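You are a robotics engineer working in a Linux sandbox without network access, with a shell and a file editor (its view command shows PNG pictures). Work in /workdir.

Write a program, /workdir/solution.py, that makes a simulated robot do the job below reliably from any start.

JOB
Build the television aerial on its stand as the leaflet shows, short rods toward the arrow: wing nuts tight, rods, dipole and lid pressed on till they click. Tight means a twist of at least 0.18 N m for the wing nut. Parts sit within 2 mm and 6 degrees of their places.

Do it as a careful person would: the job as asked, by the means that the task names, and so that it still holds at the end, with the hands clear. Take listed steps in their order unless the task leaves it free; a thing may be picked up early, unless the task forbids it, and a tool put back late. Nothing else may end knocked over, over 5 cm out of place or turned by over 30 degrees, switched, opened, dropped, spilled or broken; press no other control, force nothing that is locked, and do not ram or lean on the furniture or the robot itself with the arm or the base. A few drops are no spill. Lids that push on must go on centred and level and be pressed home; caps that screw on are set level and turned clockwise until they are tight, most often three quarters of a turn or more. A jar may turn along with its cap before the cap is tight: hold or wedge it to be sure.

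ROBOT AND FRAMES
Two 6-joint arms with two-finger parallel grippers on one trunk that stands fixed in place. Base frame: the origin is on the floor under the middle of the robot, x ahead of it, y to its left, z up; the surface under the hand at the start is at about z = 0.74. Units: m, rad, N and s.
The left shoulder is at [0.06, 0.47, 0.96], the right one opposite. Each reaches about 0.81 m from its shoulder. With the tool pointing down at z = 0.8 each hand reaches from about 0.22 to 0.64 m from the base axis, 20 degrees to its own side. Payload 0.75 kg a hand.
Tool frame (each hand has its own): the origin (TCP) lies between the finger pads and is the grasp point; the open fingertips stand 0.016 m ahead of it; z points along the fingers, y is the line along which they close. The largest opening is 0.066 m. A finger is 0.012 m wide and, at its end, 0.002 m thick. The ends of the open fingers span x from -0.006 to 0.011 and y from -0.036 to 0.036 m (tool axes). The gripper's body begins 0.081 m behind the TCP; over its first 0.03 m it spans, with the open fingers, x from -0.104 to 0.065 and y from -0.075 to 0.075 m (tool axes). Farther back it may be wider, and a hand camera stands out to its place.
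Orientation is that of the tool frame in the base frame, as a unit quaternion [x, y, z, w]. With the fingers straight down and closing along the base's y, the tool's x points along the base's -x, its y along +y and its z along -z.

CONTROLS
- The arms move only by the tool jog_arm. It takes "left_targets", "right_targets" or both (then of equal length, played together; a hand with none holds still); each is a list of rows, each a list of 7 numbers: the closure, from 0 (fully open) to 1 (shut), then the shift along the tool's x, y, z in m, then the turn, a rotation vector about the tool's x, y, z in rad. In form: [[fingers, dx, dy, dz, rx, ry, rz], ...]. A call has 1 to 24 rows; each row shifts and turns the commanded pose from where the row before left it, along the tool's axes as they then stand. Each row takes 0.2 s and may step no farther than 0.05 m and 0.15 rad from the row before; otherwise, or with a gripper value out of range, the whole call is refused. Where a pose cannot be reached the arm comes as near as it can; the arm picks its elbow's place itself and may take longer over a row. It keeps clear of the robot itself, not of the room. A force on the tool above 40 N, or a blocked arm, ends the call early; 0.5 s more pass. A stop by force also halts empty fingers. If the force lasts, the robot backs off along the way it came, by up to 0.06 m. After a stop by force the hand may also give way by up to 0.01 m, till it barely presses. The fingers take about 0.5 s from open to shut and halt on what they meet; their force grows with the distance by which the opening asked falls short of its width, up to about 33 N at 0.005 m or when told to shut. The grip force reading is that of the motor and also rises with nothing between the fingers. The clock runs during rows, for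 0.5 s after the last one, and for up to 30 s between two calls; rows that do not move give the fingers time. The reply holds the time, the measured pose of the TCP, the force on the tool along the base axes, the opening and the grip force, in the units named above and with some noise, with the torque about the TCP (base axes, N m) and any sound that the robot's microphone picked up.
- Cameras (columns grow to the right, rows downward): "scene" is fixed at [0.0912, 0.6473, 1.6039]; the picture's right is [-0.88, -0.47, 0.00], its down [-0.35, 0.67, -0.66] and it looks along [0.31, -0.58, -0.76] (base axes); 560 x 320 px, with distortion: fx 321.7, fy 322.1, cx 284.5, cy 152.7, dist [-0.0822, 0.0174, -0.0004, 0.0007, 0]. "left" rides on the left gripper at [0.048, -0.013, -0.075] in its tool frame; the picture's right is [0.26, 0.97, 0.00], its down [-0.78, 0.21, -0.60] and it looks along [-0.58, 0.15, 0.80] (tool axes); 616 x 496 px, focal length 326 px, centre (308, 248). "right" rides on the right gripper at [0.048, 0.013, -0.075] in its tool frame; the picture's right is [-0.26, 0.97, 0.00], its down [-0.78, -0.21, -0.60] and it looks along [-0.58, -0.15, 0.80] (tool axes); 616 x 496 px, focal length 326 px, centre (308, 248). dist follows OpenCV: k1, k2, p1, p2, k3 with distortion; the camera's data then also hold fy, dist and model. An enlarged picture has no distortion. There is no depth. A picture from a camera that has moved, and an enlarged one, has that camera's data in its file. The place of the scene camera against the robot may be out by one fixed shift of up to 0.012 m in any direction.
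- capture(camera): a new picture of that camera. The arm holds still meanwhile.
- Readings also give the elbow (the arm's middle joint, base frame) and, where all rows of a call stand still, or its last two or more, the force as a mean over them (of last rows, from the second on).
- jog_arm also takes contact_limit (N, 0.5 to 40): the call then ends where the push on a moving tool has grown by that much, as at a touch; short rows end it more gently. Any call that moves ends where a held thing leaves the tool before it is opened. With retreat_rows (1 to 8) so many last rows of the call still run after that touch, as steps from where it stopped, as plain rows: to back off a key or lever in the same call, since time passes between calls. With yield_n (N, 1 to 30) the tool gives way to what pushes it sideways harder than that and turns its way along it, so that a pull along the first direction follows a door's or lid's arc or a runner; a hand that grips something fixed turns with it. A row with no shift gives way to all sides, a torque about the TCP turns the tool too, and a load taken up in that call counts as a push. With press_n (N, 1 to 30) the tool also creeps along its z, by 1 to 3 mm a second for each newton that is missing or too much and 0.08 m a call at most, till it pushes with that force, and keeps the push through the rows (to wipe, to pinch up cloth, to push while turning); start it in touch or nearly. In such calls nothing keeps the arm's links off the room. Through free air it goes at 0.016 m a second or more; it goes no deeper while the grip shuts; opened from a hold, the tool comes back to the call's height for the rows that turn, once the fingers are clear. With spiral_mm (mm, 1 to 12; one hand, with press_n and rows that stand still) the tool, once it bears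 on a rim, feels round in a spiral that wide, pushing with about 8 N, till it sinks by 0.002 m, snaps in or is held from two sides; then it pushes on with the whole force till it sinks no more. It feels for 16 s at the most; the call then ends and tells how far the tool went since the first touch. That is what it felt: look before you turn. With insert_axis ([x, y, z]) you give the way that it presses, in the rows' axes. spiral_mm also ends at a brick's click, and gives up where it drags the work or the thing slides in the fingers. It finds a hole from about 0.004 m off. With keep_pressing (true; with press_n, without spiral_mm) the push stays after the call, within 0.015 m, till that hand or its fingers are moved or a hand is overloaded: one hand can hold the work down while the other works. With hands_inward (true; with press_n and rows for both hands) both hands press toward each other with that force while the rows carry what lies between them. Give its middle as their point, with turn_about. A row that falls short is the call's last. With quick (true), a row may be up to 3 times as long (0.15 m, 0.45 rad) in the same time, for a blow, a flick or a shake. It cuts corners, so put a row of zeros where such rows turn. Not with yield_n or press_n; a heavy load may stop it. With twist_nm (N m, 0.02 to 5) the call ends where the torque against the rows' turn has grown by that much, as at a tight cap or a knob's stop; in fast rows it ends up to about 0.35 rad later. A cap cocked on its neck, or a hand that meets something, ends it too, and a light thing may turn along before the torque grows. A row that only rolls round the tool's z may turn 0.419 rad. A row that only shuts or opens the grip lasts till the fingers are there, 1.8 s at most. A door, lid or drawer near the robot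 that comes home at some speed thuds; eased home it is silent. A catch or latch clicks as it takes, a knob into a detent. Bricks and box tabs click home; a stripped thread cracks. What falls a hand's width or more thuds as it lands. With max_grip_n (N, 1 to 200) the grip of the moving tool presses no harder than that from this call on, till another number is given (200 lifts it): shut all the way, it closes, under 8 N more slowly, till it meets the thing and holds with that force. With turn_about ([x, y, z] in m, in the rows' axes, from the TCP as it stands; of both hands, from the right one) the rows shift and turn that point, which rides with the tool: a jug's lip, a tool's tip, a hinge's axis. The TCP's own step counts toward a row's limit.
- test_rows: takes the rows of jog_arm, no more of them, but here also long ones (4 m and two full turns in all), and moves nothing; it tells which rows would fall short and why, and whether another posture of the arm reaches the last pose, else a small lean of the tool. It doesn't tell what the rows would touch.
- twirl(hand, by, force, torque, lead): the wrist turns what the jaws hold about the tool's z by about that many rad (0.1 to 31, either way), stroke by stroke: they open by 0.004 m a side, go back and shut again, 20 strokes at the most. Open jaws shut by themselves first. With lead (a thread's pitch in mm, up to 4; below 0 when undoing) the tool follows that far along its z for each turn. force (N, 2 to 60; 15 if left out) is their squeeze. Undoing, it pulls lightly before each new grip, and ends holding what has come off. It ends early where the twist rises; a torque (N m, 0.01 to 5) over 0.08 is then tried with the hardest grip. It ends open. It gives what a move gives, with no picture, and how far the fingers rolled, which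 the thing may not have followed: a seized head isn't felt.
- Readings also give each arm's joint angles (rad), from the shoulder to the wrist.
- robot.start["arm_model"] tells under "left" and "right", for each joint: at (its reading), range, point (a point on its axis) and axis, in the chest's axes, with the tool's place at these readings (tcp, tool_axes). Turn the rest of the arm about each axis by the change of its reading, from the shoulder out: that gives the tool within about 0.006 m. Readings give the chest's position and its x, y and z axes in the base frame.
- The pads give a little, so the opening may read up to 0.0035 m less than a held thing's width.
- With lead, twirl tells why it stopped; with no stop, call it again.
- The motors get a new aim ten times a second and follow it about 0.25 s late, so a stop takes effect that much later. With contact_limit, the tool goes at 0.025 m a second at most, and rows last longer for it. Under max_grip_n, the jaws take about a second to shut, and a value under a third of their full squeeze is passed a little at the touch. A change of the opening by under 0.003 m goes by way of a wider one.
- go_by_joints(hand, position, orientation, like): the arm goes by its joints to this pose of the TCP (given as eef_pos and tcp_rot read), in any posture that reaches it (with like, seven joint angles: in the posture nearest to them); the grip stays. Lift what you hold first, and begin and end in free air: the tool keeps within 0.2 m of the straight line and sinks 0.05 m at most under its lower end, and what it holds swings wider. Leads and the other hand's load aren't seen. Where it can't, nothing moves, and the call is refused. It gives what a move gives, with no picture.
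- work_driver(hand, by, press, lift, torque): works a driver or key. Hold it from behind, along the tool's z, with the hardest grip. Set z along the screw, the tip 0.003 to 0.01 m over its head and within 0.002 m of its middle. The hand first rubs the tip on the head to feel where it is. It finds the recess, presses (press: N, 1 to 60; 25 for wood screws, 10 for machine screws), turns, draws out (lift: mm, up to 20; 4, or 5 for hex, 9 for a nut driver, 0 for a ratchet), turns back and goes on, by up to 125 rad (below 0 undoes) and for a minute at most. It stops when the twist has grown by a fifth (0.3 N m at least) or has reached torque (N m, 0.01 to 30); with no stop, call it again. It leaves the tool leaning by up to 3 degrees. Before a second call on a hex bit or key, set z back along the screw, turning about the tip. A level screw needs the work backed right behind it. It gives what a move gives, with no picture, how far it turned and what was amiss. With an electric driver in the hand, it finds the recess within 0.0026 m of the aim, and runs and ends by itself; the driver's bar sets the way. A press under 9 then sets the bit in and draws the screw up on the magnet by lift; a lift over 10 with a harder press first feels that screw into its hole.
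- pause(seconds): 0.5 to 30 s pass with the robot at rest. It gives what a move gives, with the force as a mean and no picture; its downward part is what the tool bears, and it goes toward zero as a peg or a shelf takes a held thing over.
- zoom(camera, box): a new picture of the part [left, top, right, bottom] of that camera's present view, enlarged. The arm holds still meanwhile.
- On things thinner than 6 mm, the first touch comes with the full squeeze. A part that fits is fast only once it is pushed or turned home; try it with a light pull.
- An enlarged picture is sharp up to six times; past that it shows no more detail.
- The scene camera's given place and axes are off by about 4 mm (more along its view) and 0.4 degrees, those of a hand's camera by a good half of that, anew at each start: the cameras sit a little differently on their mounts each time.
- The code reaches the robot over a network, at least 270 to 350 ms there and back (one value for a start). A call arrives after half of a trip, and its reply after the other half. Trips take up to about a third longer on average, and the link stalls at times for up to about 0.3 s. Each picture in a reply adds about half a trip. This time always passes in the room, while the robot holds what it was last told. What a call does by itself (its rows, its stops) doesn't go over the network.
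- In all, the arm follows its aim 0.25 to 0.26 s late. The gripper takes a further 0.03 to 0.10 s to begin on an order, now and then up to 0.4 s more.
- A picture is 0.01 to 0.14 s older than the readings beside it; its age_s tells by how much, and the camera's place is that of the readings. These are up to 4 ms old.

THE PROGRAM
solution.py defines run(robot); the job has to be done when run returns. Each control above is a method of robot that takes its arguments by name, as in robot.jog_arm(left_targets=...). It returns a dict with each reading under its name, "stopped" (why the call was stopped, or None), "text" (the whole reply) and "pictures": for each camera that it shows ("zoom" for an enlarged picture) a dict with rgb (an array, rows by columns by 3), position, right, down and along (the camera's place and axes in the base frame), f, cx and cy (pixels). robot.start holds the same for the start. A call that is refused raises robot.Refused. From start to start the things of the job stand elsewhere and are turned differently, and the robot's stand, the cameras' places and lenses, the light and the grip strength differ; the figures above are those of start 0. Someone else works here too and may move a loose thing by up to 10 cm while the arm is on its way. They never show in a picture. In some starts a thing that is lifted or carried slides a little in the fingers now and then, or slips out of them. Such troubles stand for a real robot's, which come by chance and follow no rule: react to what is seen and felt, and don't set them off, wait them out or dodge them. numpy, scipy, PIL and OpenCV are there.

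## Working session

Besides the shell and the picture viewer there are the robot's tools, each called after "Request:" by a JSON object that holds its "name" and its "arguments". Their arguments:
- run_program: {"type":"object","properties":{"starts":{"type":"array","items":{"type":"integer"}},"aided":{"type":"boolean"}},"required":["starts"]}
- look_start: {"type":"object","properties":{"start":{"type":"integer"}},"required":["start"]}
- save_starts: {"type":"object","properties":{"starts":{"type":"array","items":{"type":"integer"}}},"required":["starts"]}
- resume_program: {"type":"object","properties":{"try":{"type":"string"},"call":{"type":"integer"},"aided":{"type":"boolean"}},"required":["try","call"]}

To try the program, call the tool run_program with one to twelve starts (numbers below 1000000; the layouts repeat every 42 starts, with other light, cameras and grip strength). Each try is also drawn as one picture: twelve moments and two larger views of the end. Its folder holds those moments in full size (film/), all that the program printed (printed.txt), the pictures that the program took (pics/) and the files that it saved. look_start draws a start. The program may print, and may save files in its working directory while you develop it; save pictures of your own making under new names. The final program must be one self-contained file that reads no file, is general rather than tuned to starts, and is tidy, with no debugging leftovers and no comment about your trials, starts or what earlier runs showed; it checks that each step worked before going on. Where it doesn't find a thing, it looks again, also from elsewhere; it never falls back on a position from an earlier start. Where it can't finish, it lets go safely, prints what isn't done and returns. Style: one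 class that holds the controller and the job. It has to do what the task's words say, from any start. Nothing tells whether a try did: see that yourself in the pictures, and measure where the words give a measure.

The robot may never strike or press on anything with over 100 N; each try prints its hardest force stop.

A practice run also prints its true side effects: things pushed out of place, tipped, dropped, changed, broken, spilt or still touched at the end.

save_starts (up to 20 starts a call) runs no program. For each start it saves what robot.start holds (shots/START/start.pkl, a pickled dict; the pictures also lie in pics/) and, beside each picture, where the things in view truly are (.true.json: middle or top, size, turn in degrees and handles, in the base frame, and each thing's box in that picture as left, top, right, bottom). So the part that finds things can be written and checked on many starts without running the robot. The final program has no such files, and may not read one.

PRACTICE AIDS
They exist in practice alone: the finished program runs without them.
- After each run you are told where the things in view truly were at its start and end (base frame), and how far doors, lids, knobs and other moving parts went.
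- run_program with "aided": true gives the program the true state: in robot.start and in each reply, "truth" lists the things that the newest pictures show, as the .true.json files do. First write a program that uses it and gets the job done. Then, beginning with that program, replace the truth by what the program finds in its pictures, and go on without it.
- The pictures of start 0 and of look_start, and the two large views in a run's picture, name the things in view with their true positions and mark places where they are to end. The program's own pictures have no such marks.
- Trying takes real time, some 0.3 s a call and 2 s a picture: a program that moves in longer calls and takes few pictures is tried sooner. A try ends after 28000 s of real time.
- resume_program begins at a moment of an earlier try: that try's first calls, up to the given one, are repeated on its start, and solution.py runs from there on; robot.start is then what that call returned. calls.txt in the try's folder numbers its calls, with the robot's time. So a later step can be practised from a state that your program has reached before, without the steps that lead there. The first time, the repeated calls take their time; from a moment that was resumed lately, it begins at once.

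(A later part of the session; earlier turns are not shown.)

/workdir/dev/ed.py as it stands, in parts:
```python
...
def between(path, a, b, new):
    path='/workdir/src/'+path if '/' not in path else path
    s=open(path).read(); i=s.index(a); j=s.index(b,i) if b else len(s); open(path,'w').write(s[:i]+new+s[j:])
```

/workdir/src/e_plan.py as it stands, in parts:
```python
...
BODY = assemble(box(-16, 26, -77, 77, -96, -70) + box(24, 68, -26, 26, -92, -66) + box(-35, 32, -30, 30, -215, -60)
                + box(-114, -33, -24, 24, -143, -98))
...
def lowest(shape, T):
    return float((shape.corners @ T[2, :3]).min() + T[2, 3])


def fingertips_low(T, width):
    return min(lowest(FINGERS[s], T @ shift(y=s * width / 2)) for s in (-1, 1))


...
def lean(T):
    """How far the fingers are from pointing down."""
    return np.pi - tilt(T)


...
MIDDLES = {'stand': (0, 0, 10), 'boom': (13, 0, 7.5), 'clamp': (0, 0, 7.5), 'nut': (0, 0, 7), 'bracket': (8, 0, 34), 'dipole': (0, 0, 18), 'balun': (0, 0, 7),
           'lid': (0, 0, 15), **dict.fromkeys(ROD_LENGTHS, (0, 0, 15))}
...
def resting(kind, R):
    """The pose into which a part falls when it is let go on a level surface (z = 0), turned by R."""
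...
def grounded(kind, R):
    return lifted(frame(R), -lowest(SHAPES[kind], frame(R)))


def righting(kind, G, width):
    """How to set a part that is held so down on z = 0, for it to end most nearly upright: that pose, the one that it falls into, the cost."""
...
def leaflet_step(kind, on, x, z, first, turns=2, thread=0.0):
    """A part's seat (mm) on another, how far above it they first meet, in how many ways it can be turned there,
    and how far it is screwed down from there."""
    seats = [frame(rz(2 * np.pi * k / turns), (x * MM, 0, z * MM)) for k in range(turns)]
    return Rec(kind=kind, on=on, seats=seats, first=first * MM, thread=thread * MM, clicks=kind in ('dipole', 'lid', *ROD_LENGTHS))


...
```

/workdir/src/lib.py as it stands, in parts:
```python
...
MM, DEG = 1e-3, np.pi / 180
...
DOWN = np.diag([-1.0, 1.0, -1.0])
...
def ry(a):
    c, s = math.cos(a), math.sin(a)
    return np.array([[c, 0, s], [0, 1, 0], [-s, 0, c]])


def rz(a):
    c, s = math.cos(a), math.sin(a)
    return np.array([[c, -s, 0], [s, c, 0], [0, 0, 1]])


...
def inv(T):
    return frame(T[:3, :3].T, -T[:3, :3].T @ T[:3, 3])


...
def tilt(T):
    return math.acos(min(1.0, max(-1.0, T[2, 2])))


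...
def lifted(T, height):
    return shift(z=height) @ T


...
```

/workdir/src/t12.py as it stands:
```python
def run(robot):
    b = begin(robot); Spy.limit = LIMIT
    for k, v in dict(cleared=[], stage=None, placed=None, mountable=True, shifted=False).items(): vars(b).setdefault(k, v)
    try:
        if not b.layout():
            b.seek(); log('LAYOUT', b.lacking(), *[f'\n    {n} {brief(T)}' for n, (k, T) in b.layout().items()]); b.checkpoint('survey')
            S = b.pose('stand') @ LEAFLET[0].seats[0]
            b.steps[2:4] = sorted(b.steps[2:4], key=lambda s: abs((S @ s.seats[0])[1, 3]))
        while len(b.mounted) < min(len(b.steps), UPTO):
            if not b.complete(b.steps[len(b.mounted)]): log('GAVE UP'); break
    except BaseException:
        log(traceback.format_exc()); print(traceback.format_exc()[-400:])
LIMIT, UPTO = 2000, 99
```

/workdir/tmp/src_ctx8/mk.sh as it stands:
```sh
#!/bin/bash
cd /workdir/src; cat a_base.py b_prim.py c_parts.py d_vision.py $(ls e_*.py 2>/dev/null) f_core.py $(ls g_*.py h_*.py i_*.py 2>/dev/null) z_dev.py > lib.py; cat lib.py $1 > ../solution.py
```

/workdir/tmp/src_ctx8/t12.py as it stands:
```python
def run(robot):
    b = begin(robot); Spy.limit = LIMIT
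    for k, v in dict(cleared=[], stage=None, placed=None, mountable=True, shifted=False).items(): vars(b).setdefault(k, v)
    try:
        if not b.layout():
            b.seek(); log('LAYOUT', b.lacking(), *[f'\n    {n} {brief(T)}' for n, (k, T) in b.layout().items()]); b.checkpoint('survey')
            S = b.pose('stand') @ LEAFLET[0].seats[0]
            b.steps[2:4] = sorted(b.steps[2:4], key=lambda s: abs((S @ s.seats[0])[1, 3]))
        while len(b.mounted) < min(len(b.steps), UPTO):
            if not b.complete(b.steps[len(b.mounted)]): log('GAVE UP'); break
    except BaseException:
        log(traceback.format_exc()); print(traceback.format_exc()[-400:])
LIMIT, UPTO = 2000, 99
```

```bash
cd /workdir; python - <<'E'
exec(open('/workdir/dev/ed.py').read())
between('src/e_plan.py','def righting(kind, G, width):','def leaflet_step(','''def righting(kind, G, width):
    """The ways to set a part that is held so down on z = 0, first those in which it falls least and ends most nearly upright."""
    upright, middle = grounded(kind, np.eye(3)), np.append(np.array(MIDDLES[kind]) * MM, 1)
    options = [Rec(held=upright, lands=upright, cost=lean(G))] if lean(G) < 48.5 * DEG else []
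    for bearing, drop in itertools.product(() if options else np.arange(8) * np.pi / 4, (0, 0.012)):
        turns = {slant: ry(slant) @ rz(bearing) @ DOWN @ G[:3, :3].T for slant in np.arange(10, 71, 5) * DEG}
        for slant in sorted(turns, key=lambda slant: -turns[slant][2, 2]):
            held = lifted(grounded(kind, turns[slant]), drop)
            if lowest(BODY, held @ G) > 0.007 and fingertips_low(held @ G, width + 0.008) > 0.001 and (held - upright)[2] @ middle < 0.04:
                lands = max((resting(kind, ry(error) @ turns[slant]) for error in (-6 * DEG, 3 * DEG)), key=tilt)
                cost = 8 * tilt(lands) + 2 * tilt(inv(lands) @ held) + (held - lands)[2] @ middle / 0.006 + slant
                options.append(Rec(held=held, lands=lands, cost=cost))
                break
    return sorted(options, key=lambda option: option.cost)


''')
E
./src/mk.sh t12.py; export OMP_NUM_THREADS=1 OPENBLAS_NUM_THREADS=1; (timeout 500 python dev/p4.py 3 boom clamp nut bracket > tmp/o1 2>&1 & timeout 500 python dev/p4.py 3 dipole balun lid reflector red > tmp/o2 2>&1; wait); cat tmp/o1 tmp/o2
```

```text
boom [0. 1. 0.] 16s (l w15 pick lean 15 set lean 15 held t101 h0 lands t90 c28) (l w15 pick lean 15 set lean 15 held t101 h0 lands t90 c28) (l w15 pick lean 15 set lean 20 held t90 h0 lands t90 c28) (l w15 pick lean 15 set lean 20 held t90 h0 lands t90 c28)
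clamp [ 0.  1. -0.] 3s (l w12 pick lean 30 set lean 50 held t40 h0 lands t0 c13) direct 1.4
clamp [ 0. -0. -1.] 3s (l w22 pick lean 30 set lean 60 held t90 h0 lands t90 c27) direct 4.4
nut [-0.25  0.97 -0.  ] 6s (l w32 pick lean 31 set lean 35 held t35 h0 lands t0 c13) direct 0.4
nut [ 0. -0. -1.] 15s (l w14 pick lean 34 set lean 55 held t95 h0 lands t0 c17) direct 0.4
bracket [ 0.    1.   -0.05] 3s (l w12 pick lean 30 set lean 70 held t48 h0 lands t0 c20) direct 0.1
bracket [ 0.   -1.   -0.05] 4s (l w24 pick lean 18 set lean 70 held t5 h0 lands t0 c10) direct 0.1
bracket [ 0.68 -0.   -0.74] 4s (l w15 pick lean 47 set lean 70 held t20 h0 lands t0 c16) direct 0.2
dipole [-1.  0.  0.] 4s (r w28 pick lean 0 set lean 55 held t35 h0 lands t0 c11) direct 0.7
dipole [ 0. -0. -1.] 14s (r w45 pick lean 0 set lean 25 held t155 h0 lands t180 c37) (r w45 pick lean 0 set lean 25 held t155 h0 lands t180 c37) (r w45 pick lean 0 set lean 25 held t155 h0 lands t180 c37) (r w45 pick lean 0 set lean 25 held t155 h0 lands t180 c37)
balun [ 0.    0.91 -0.41] 3s (r w28 pick lean 6 set lean 60 held t60 h12 lands t0 c15) direct 0.0
balun [-0.95  0.   -0.31] 3s (r w38 pick lean 3 set lean 50 held t55 h0 lands t0 c14) direct 0.0
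balun [ 0. -0. -1.] 8s (r w28 pick lean 15 set lean 45 held t120 h0 lands t114 c28) (r w28 pick lean 9 set lean 45 held t60 h0 lands t0 c10) direct 0.0
lid [ 0.  1. -0.] 3s (r w44 pick lean 17 set lean 60 held t45 h0 lands t0 c16) direct 0.5
lid [-1.  0. -0.] 1s (r w54 pick lean 15 set lean 45 held t30 h0 lands t0 c13) direct 0.5
lid [ 0. -0. -1.] 10s (r w54 pick lean 0 set lean 45 held t135 h0 lands t180 c44) (r w54 pick lean 30 set lean 55 held t95 h0 lands t90 c26) (r w54 pick lean 30 set lean 50 held t10 h0 lands t0 c9) direct 0.5
reflector [-1.  0. -0.] 5s (l w10 pick lean 30 set lean 50 held t10 h0 lands t0 c13) direct 2.5
reflector [ 0. -0. -1.] 10s (l w10 pick lean 15 set lean 35 held t130 h0 lands t90 c25) (l w10 pick lean 28 set lean 60 held t17 h0 lands t0 c15) direct 2.5
red [-1.  0. -0.] 4s (r w10 pick lean 30 set lean 50 held t10 h0 lands t0 c11) direct 0.1
red [ 0. -0. -1.] 11s (r w10 pick lean 28 set lean 55 held t107 h0 lands t90 c30) (l w10 pick lean 28 set lean 55 held t22 h0 lands t0 c10) direct 0.1
```

```bash
cd /workdir; wc -l src/*.py; cat src/mk.sh; ls runs | tail -20
```

```text
   216 src/a_base.py
    93 src/b_prim.py
    88 src/c_parts.py
   197 src/d_vision.py
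   276 src/e_plan.py
   173 src/e_spot.py
   307 src/f_core.py
   115 src/g_plan.py
   103 src/h_move.py
   203 src/h_seek.py
   385 src/i_job.py
  2233 src/lib.py
    16 src/sheet.py
    53 src/t1.py
    11 src/t10.py
    14 src/t11.py
    13 src/t12.py
    29 src/t13.py
    26 src/t14.py
    27 src/t15.py
    12 src/t2.py
    27 src/t3.py
    12 src/t4.py
    13 src/t5.py
    46 src/t6.py
    46 src/t7.py
    31 src/t8.py
    17 src/t9.py
    69 src/tcommon.py
    77 src/z_dev.py
  4928 total
#!/bin/bash
cd /workdir/src; cat a_base.py b_prim.py c_parts.py d_vision.py $(ls e_*.py 2>/dev/null) f_core.py $(ls g_*.py h_*.py i_*.py 2>/dev/null) z_dev.py > lib.py; cat lib.py $1 > ../solution.py
026_start7
026_start9
027_start2
027_start6
028_start1
028_start2
028_start3
029_start2
030_start2
030_start6
031_start2
032_start2
032_start3
032_start4
032_start6
033_start1
033_start2
033_start3
033_start5
034_start3
```

```bash
cd /workdir; cat src/a_base.py src/f_core.py
```

```text
"""Builds the television aerial on its stand, in the order of the leaflet.

The parts are found in the hand cameras' pictures by fitting their edges. One Kalman filter keeps the poses of all
parts together with the errors of both arms, so that each picture also tells where the hand truly is.
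"""
import itertools
import math
from types import SimpleNamespace as Rec

import cv2
import numpy as np
from scipy.spatial import cKDTree
from scipy.spatial.transform import Rotation

# ---------------------------------------------------------------- frames
MM, DEG = 1e-3, np.pi / 180
UP = np.array([0.0, 0.0, 1.0])
DOWN = np.diag([-1.0, 1.0, -1.0])


def rx(a):
    c, s = math.cos(a), math.sin(a)
    return np.array([[1, 0, 0], [0, c, -s], [0, s, c]])


def ry(a):
    c, s = math.cos(a), math.sin(a)
    return np.array([[c, 0, s], [0, 1, 0], [-s, 0, c]])


def rz(a):
    c, s = math.cos(a), math.sin(a)
    return np.array([[c, -s, 0], [s, c, 0], [0, 0, 1]])


def turn(vector):
    return cv2.Rodrigues(np.array(vector, float))[0]


def rotvec(R):
    v = np.array([R[2, 1] - R[1, 2], R[0, 2] - R[2, 0], R[1, 0] - R[0, 1]]) / 2
    s, c = math.sqrt(v @ v), (R[0, 0] + R[1, 1] + R[2, 2] - 1) / 2
    if c < -0.9:
        return Rotation.from_matrix(R).as_rotvec()
    return v * (math.atan2(s, c) / s) if s > 1e-12 else v


def frame(R=None, p=(0, 0, 0)):
    T = np.eye(4)
    if R is not None:
        T[:3, :3] = R
    T[:3, 3] = p
    return T


def shift(x=0.0, y=0.0, z=0.0):
    return frame(None, (x, y, z))


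def inv(T):
    return frame(T[:3, :3].T, -T[:3, :3].T @ T[:3, 3])


def norm(v):
    return float(np.linalg.norm(v))


def unit(v):
    return np.asarray(v, float) / norm(v)


def move(T, points):
    return points @ T[:3, :3].T + T[:3, 3]


def nudge(T, x):
    """T after a shift x[:3] and a turn x[3:] in its own axes."""
    return T @ frame(turn(x[3:]), x[:3])


def offset(T, U):
    """The nudge that takes T to U."""
    D = inv(T) @ U
    return np.concatenate([D[:3, 3], rotvec(D[:3, :3])])


def adjoint(T):
    """Carries a nudge of a frame over to the frame that lies at T in it."""
    R, (x, y, z) = T[:3, :3].T, T[:3, 3]
    A = np.zeros((6, 6))
    A[:3, :3] = A[3:, 3:] = R
    A[:3, 3:] = R @ np.array([[0, z, -y], [-z, 0, x], [y, -x, 0]])
    return A


def spread(*values):
    """Six standard deviations from mm and degrees."""
    return np.array(values, float) * [MM, MM, MM, DEG, DEG, DEG]


def heading(T):
    return math.atan2(T[1, 0] - T[0, 1], T[0, 0] + T[1, 1])


def tilt(T):
    return math.acos(min(1.0, max(-1.0, T[2, 2])))


def wrap(angle, period=2 * np.pi):
    return (angle + period / 2) % period - period / 2


def tool_axes(yaw, pitch=0.0, roll=0.0):
    """Fingers down and closing along y, then leaned about that line (pitch), across it (roll) and turned."""
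    return rz(yaw) @ rx(roll) @ ry(-pitch) @ DOWN


def lifted(T, height):
    return shift(z=height) @ T


def backed(T, distance):
    return T @ shift(z=-distance)


def turned(T, vector, point):
    """T turned about a point, both in the base frame."""
    R = turn(vector)
    return frame(R, point - R @ point) @ T


# ---------------------------------------------------------------- the arms
HANDS = ('left', 'right')
OTHER = {'left': 'right', 'right': 'left'}
SIDE = {'left': 1.0, 'right': -1.0}
SHOULDER = {hand: np.array([0.06, 0.47 * side, 0.96]) for hand, side in SIDE.items()}
LOWEST = np.array([-3.0, -1.75, 0.40, -3.0, 0.25, -2.98])
HIGHEST = np.array([3.0, 1.22, 3.0, 3.0, 2.14, 2.98])
LINKS = ((0, 0, 0), (0, 0, 0), (0.0595, 0, 0.3), (0, 0, 0.2), (0, 0, 0.1), (0, 0, 0.1998))
MASSES = (0.0, 0.8, 0.35, 0.4, 0.1, 0.6)
MASS_PLACES = np.array([(0, 0, 0), (0.02, 0, 0.2), (0, 0, 0.1), (0, 0, 0.05), (0, 0, 0.05), (0, 0, -0.075)])
OPENING = 0.066
PAD = np.array([3.5, 0, 12]) * MM


def links(hand, q):
    """The frame of each link in the base frame, the tool's last, and the joints' axes."""
    T, frames, axes = frame(None, SHOULDER[hand]), [], []
    for i, link in enumerate(LINKS):
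        rolls = i in (0, 3, 5)
        T = T @ frame(rz(-SIDE[hand] * q[i]) if rolls else ry(q[i]), link)
        frames.append(T)
        axes.append(-SIDE[hand] * T[:3, 2] if rolls else T[:3, 1])
    return np.array(frames), np.array(axes)


def forward(hand, q):
    return links(hand, q)[0][-1]


def jacobian(hand, q):
    """The tool's nudge for a turn of each joint."""
    frames, axes = links(hand, q)
    R = frames[-1, :3, :3]
    return np.hstack([np.cross(axes, frames[-1, :3, 3] - frames[:, :3, 3]) @ R, axes @ R]).T


def gravity_load(hand, q):
    frames, axes = links(hand, q)
    places = np.einsum('kij,kj->ki', frames[:, :3, :3], MASS_PLACES) + frames[:, :3, 3]
    moments = [(np.array(MASSES[i:]) @ (places[i:] - frames[i, :3, 3])) for i in range(6)]
    return (np.cross(moments, -9.8 * UP) * axes).sum(1)


def within_range(q, margin):
    return (q >= LOWEST + margin).all() and (q <= HIGHEST - margin).all()


def inverse(hand, T, margin=0.0):
    """Joint angles with the elbow up for a tool pose, or None."""
    x, y, z = T[:3, 3] - 0.1998 * T[:3, 2] - SHOULDER[hand]
    upper, bend = math.hypot(0.0595, 0.3), math.atan2(0.0595, 0.3)
    cosine = (x * x + y * y + z * z - upper ** 2 - 0.09) / (0.6 * upper)
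    if abs(cosine) > 1:
        return None
    waist, elbow = math.atan2(y, x), math.acos(cosine)
    shoulder = math.atan2(math.hypot(x, y), z) - math.atan2(0.3 * math.sin(elbow), upper + 0.3 * cosine) - bend
    M, s = (rz(waist) @ ry(shoulder + elbow + bend)).T @ T[:3, :3], -SIDE[hand]
    q = np.array([s * waist, shoulder, elbow + bend, s * math.atan2(M[1, 2], M[0, 2]), tilt(M), s * math.atan2(M[2, 1], -M[2, 0])])
    return q if within_range(q, margin) else None


def read_pose(reply, hand):
    return frame(Rotation.from_quat(reply[hand + '_tcp_rot']).as_matrix(), reply[hand + '_eef_pos'])


def joints_at(hand, q, T):
    """The joint angles near q that give the tool pose T."""
    for _ in range(2):
        q = q + np.linalg.lstsq(jacobian(hand, q), offset(forward(hand, q), T), rcond=1e-3)[0]
    return q


def read_joints(reply, hand):
    """Joint angles from the coarse joint readings, made finer by the tool's pose."""
    q = np.delete(np.array(reply[hand + '_joint angles'], float), 2)
    weight = 1 / np.array([1e-4, 1e-4, 1e-4, 8e-4, 8e-4, 8e-4])
    J = jacobian(hand, q) * weight[:, None]
    return q + np.linalg.solve(J.T @ J + np.eye(6) / 8e-4 ** 2, J.T @ (weight * offset(forward(hand, q), read_pose(reply, hand))))


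def camera_pose(picture):
    u, _, v = np.linalg.svd(np.array([picture['right'], picture['down'], picture['along']], float).T)
    return frame(u @ v, picture['position'])


# ---------------------------------------------------------------- the controller and the job
JOINT_ERRORS = np.array([[0.014, 0.016, 0.02, 0.028, 0.034, 0.034], [0, 0.0015, 0.003, 0.02, 0.02, 0], [0.003] * 6, [0.003] * 6])
WOBBLE = spread(0.8, 0.8, 0.8, 0.18, 0.18, 0.12)
FIT_NOISE = spread(0.12, 0.12, 0.12, 0.1, 0.1, 0.1)
MAT_NOISE = spread(3, 5, 4, 0.5, 0.5, 0.4)
SAG = np.array([0, 0.025, 0.004, 0, 0.002, 0])
PLAY = np.array([0.0024, 0.019, 0.006, 0.0015, 0.003, 0.0024])
STIFFNESS = np.array([300.0, 530, 300, 100, 130, 30])
SLIDING = spread(1, 1, 0.1, 0.03, 0.03, 0.3)
PECKS = np.array([(0, 0), (0, 0), (0, -1), (0, 1), (-1, 0), (1, 0), (-1, -1), (1, 1), (1, -1), (-1, 1)]) * 1.2 * MM


class AerialBuilder:
    def __init__(self, robot):
        self.robot, self.reply = robot, robot.start
        self.q = {hand: read_joints(robot.start, hand) for hand in HANDS}
        self.aim = {hand: self.q[hand].copy() for hand in HANDS}
        self.play = {hand: np.zeros(6) for hand in HANDS}
        self.closure, self.grip = dict.fromkeys(HANDS, 0.0), dict.fromkeys(HANDS)
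        self.lens = {hand: inv(read_pose(robot.start, hand)) @ camera_pose(robot.start['pictures'][hand]) for hand in HANDS}
        self.nodes, self.P = {}, np.zeros((0, 0))
        self.steps, self.mounted, self.cleared, self.transfers = list(LEAFLET), [], [], 0
        self.stage = self.placed = self.lost_at = None
        self.mountable = self.shifted = self.clicked = False
        self.add('mat', None, shift(0.48, 0, MAT), spread(50, 80, 0.3, 0.03, 0.03, 0.5))
        for hand in HANDS:
            self.add(hand + ' base', None, frame(None, SHOULDER[hand]), spread(3, 3, 3, 0.35, 0.35, 0.2))
            self.add(hand + ' arm', hand + ' base', None, JOINT_ERRORS.ravel() + 1e-9, hand=hand, errors=np.zeros((4, 6)))
            self.add(hand + ' wrist', hand + ' arm', np.eye(4), spread(1.2, 1.2, 1.2, 0.3, 0.3, 0.5))
            self.add(hand, hand + ' wrist', np.eye(4), WOBBLE)
            self.add(hand + ' camera', hand, self.lens[hand], spread(1.7, 1.7, 3.2, 0.25, 0.25, 0.25))
            self.find_fingers(hand, make_view(robot.start['pictures'][hand]))

    # ---- the filter: a tree of frames with one covariance
    def add(self, name, parent, T, deviations, **more):
        """Enters a frame, or starts it anew, at T in its parent."""
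        size, count = len(self.P), len(deviations)
        at = self.nodes[name].at if name in self.nodes else slice(size, size + count)
        if at.stop > size:
            self.P = np.pad(self.P, (0, count))
        self.P[at], self.P[:, at] = 0, 0
        self.P[at, at] = np.diag(np.square(deviations))
        kept = vars(self.nodes[name]) if name in self.nodes else {'kind': None}
        self.nodes[name] = Rec(**{**kept, 'parent': parent, 'T': T, 'at': at, **more})

    def joint_errors(self, hand, q):
        terms = np.array([np.ones(6), gravity_load(hand, q), np.sin(q), np.cos(q)])
        return (terms * self.nodes[hand + ' arm'].errors).sum(0), terms

    def chain(self, name):
        """A frame's pose in the base frame, and how each entry of the state nudges it."""
        if name is None:
            return np.eye(4), np.zeros((6, len(self.P)))
        node = self.nodes[name]
        T, J = self.chain(node.parent)
        step, own = node.T, np.eye(6)
        if step is None:
            errors, terms = self.joint_errors(node.hand, self.q[node.hand])
            q = self.q[node.hand] + errors
            step = shift(*-SHOULDER[node.hand]) @ forward(node.hand, q)
            own = np.tile(jacobian(node.hand, q), 4) * terms.ravel()
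        J = adjoint(step) @ J
        J[:, node.at] += own
        return T @ step, J

    def pose(self, name):
        node = self.nodes[name]
        if node.T is None:
            return self.chain(name)[0]
        return node.T if node.parent is None else self.pose(node.parent) @ node.T

    def relative(self, name, base):
        (T, J), (B, K) = self.chain(name), self.chain(base)
        D = inv(B) @ T
        return D, J - adjoint(D) @ K

    def doubt(self, name, base=None):
        J = self.relative(name, base)[1]
        return np.sqrt(np.diag(J @ self.P @ J.T))

    def update(self, J, H, pull):
        """Takes in a measurement of the nudge J, given by its information H and information vector."""
        gain = self.P @ J.T @ np.linalg.inv(np.eye(len(H)) + H @ J @ self.P @ J.T)
        change = gain @ pull
        self.P -= gain @ H @ J @ self.P
        self.P = (self.P + self.P.T) / 2
        for node in self.nodes.values():
            if node.T is None:
                node.errors = node.errors + change[node.at].reshape(4, 6)
            else:
                node.T = nudge(node.T, change[node.at])

    def absorb(self, J, cover, found, noise=FIT_NOISE):
        damp = np.linalg.inv(np.eye(6) + found.H @ np.diag(noise ** 2))
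        self.update(J, damp @ found.H, damp @ (found.H + np.linalg.inv(cover)) @ found.away)

    def tie(self, name, base, T, deviations):
        """Takes in that a frame lies at T in another, within deviations along T's axes."""
        D, J = self.relative(name, base)
        H = np.diag(1 / np.square(deviations))
        self.update(J, H, H @ offset(D, T))

    def loosen(self, name, deviations):
        at = self.nodes[name].at
        self.P[at, at] += np.diag(np.square(deviations))

    def attach(self, name, parent):
        node = self.nodes[name]
        node.T, J = self.relative(name, parent)
        node.parent = parent
        self.P[node.at] = J @ self.P
        self.P[:, node.at] = self.P @ J.T

    def note_joints(self, hand, q):
        """Follows the arm to q; what the model of its errors leaves over fades along the way."""
        node, kept = self.nodes[hand], np.exp(-norm(q - self.q[hand]) / 0.8 - 0.01)
        self.q[hand], node.T = q, nudge(np.eye(4), kept * offset(np.eye(4), node.T))
        self.P[node.at] *= kept
        self.P[:, node.at] *= kept
        self.loosen(hand, WOBBLE * np.sqrt(1 - kept ** 2))

    def joints_for(self, hand, T, margin=0.0):
        """The joint readings at which the tool truly is at T, or None."""
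        tool = self.nodes[hand + ' wrist'].T @ self.nodes[hand].T
        q = inverse(hand, shift(*SHOULDER[hand]) @ inv(self.nodes[hand + ' base'].T) @ T @ inv(tool), -0.12)
        if q is not None:
            q = q - self.joint_errors(hand, q - self.nodes[hand + ' arm'].errors[0])[0]
        return q if q is not None and within_range(q, margin) else None

    # ---- looking
    def width(self, hand):
        return float(self.reply[hand + '_gripper_width'])

    def find_fingers(self, hand, view):
        """Measures the camera's place on the hand by the edges of the fingers."""
        both = assemble([p for s in (-1, 1) for p in finger_shape(s, 500 * self.width(hand))])
        C, J = self.relative(hand, hand + ' camera')
        cover = J @ self.P @ J.T
        found = search(view, both, C, cover)
        if found and found.score > 0.2:
            self.absorb(J, cover, found)

    def picture(self, hand, point=None, half=None):
        """A new view of the hand's camera; with a point (base frame), enlarged to half that far around it."""
        if point is None:
            picture = self.robot.capture(camera=hand)['pictures'][hand]
        else:
            whole = make_view(self.robot.start['pictures'][hand])
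            p = move(inv(self.pose(hand + ' camera')), point)
            reach = np.clip(whole.f * half / p[2] / whole.size[1], 1 / 11, 0.5) * whole.size
            middle = np.clip(project(whole, p), reach, whole.size - reach)
            picture = self.robot.zoom(camera=hand, box=[int(v) for v in (*(middle - reach), *(middle + reach))])['pictures']['zoom']
        self.note_joints(hand, joints_at(hand, self.q[hand], camera_pose(picture) @ inv(self.lens[hand])))
        return self.view_of(hand, picture)

    def view_of(self, hand, picture):
        view, eye = make_view(picture), inv(self.nodes[hand + ' camera'].T)
        view.hand, view.camera = hand, hand + ' camera'
        view.q, view.width = self.q[hand].copy(), self.width(hand)  # dev
        view.fingers = [(FINGERS[s], eye @ shift(y=s * self.width(hand) / 2)) for s in (-1, 1)]
        return view

    def blockers(self, view, name=None):
        """All but the named part that may stand in the way of a view."""
        eye = inv(self.pose(view.camera))
        return view.fingers + [(SHAPES[kind], eye @ T) for other, (kind, T) in self.layout().items() if other != name]

    def match(self, view, name, slack=np.zeros(6), tries=4):
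        """The best fit of a part in a view, given what is known of its place and some more slack; or None."""
        C, J = self.relative(name, view.camera)
        noise = FIT_NOISE * max(1.0, norm(C[:3, 3]) / 0.13)
        cover = J @ self.P @ J.T + np.diag(noise ** 2 + slack ** 2)
        found = search(view, SHAPES[self.nodes[name].kind], C, cover, self.blockers(view, name), tries)
        self.trace_fit(view, name, found, found is not None and found.score >= 0.25 and found.odd < 45, slack.any())  # dev
        if found is None or found.score < 0.25 or found.odd > 45:
            return None
        found.J, found.cover, found.noise = J, cover, noise
        return found

    def locate(self, view, name, slack=None, tries=4):
        """Takes in the fit of a part in a view. With slack, a clearly better fit farther away wins. Returns the fit or None."""
        found = self.match(view, name, tries=tries)
        if slack is not None:
            other = self.match(view, name, slack, 8)
            if other and (not found or other.score > (1.12 if found.odd < 12 else 1) * found.score):
                self.loosen(name, slack)
                found = other
        if found:
            self.absorb(found.J, found.cover, found, found.noise)
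        return found

    # ---- moving
    def call(self, control, **arguments):
        self.reply = getattr(self.robot, control)(**arguments)
        self.clicked |= 'click' in self.reply['text']
        for hand in HANDS:
            q = read_joints(self.reply, hand)
            if hand + '_targets' in arguments or norm(q - self.q[hand]) > 0.003:
                self.note_joints(hand, q)
            if self.reply['stopped'] and 'now the measured one' in self.reply['stopped'] and hand + '_targets' in arguments:
                self.aim[hand] = q
            elif np.abs(q - self.aim[hand])[:5].max() > 0.08:
                log('   RESYNC', hand, (q - self.aim[hand]).round(3))  # dev
                self.aim[hand] = q - SAG
        return self.reply

    def command(self, hand, aim):
        """Notes a new aim of the motors, and how far it takes up the play that friction leaves each joint."""
        self.play[hand] = np.clip(self.play[hand] + aim - self.aim[hand], -PLAY, PLAY)
        self.aim[hand] = np.array(aim)

    def rows(self, hand, aims, closure=None):
        """Rows for jog_arm that take the commanded joints through the given ones."""
        if closure is not None:
            self.closure[hand] = float(np.clip(closure, 0, 1))
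        rows, T = [], forward(hand, self.aim[hand])
        for q in aims:
            step = offset(T, forward(hand, q)).round(4)
            rows.append([self.closure[hand], *step.tolist()])
            T = nudge(T, step)
            self.command(hand, joints_at(hand, np.array(q), T))
        return {hand + '_targets': rows}

    def aims_along(self, hand, path, start=None):
        """What to command so that the joints follow a path, from a start or from where they are, in spite of their friction."""
        aims, aim, play, last = [], self.aim[hand], self.play[hand], self.q[hand] if start is None else start
        for q in path:
            take_up = (np.sign(q - last) * PLAY - play) * np.minimum(np.abs(q - last) / 0.0015, 1)
            if abs(take_up[1]) > 0.012:
                aims.append(aim + 0.8 * take_up)
            aim, play, last = aim + take_up + q - last, play + take_up, q
            aims.append(aim)
        return aims

    def line(self, hand, goal, pace):
        """Joint readings along the straight line from the tool's true pose to the goal."""
        start = self.pose(hand)
        way = offset(start, goal)
        count = int(np.ceil(max(norm(way[:3]) / pace, norm(way[3:]) / 0.08, 1e-6)))
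        return self.through(hand, [nudge(start, way * (k + 1) / count) for k in range(count)])

    def through(self, hand, poses, slight=0.014):
        """Joint readings for true poses of the tool.

        The shoulder has the most friction: where it would turn only slightly, the other joints stand in for it."""
        path = [self.joints_for(hand, T, -0.04) for T in poses]
        if any(q is None for q in path):
            raise RuntimeError('the place is out of reach')
        if np.abs(np.array(path)[:, 1] - self.q[hand][1]).max() < slight:
            for q in path:
                J = np.diag([1, 1, 1, 0.01, 0.01, 0.01]) @ adjoint(shift(*PAD)) @ jacobian(hand, q)
                q += np.insert(np.linalg.lstsq(np.delete(J, 1, 1), J[:, 1], rcond=None)[0], 1, -1) * (q[1] - self.q[hand][1])
        return path

    def follow(self, hand, path, closure=None, **options):
        """Takes the joints along a path; False if the move was stopped."""
        aims, last, longest = [], self.aim[hand], spread(140, 140, 140, 24, 24, 24) if options.get('quick') else spread(45, 45, 45, 8, 8, 8)
        for aim in self.aims_along(hand, path):
            step = offset(forward(hand, last), forward(hand, aim)) / longest
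            aims += list(np.linspace(last, aim, int(max(norm(step[:3]), norm(step[3:]))) + 2)[1:])
            last = aim
        for k in range(0, len(aims), 24):
            if self.call('jog_arm', **self.rows(hand, aims[k:k + 24], closure), **options)['stopped']:
                return False
        return True

    def glide(self, hand, goal, pace=0.012, closure=None, **options):
        """Moves the tool straight to its goal, pace metres a row."""
        return self.follow(hand, self.line(hand, goal, pace), closure, **options)

    def set_fingers(self, hand, width, **options):
        self.call('jog_arm', **self.rows(hand, [self.aim[hand]], 1 - width / OPENING), **options)

    def ease(self, hand, goal, joints):
        """A short move by those joints alone that takes the foot of the load, or the fingertips, to where the goal has them."""
        T, q = self.pose(hand), self.q[hand].copy()
        W = np.diag([1, 1, 1 if 1 in joints else 0.01, 0.01, 0.01, 0.1]) @ adjoint(frame(T[:3, :3].T)) @ adjoint(shift(*self.tip(hand)))
        q[joints] += np.linalg.lstsq((W @ jacobian(hand, q))[:, joints], W @ offset(T, goal), rcond=None)[0]
        return self.follow(hand, [q])

    def tip(self, hand):
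        return self.nodes[self.load(hand)].T[:3, 3] if self.load(hand) else PAD

    def settle(self, hand, goal, tolerance=0.0005):
        """Corrects what the last move left over sideways. The wrist does it, for it has the least friction."""
        for _ in range(4):
            error = move(goal, self.tip(hand)) - move(self.pose(hand), self.tip(hand))
            log('   settle', (error * 1e3).round(1), mm(offset(self.pose(hand), goal))[3:])  # dev
            if norm(error[:2]) < tolerance:
                return
            if norm(error[:2]) < 0.004:
                self.ease(hand, goal, [3, 4, 5])
            else:
                self.glide(hand, lifted(goal, -max(error[2], 0)))

    def bearing(self, hand):
        """The force with which the hand presses down."""
        return self.reply[hand + '_force'][2]

    def push(self, hand, force):
        """Makes the motors press down harder by that force, so that the tool does not slide sideways."""
        aim, pressure = self.aim[hand], jacobian(hand, self.q[hand])[:3].T @ (self.pose(hand)[2, :3] * -force) / STIFFNESS
        return self.call('jog_arm', **self.rows(hand, [aim + pressure / 2, aim + pressure]))

    def relax(self, hand, closure=None):
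        """Takes the aim of the motors back to where the arm is."""
        self.call('jog_arm', **self.rows(hand, [(self.aim[hand] + self.q[hand] - SAG) / 2, self.q[hand] - SAG], closure))
```

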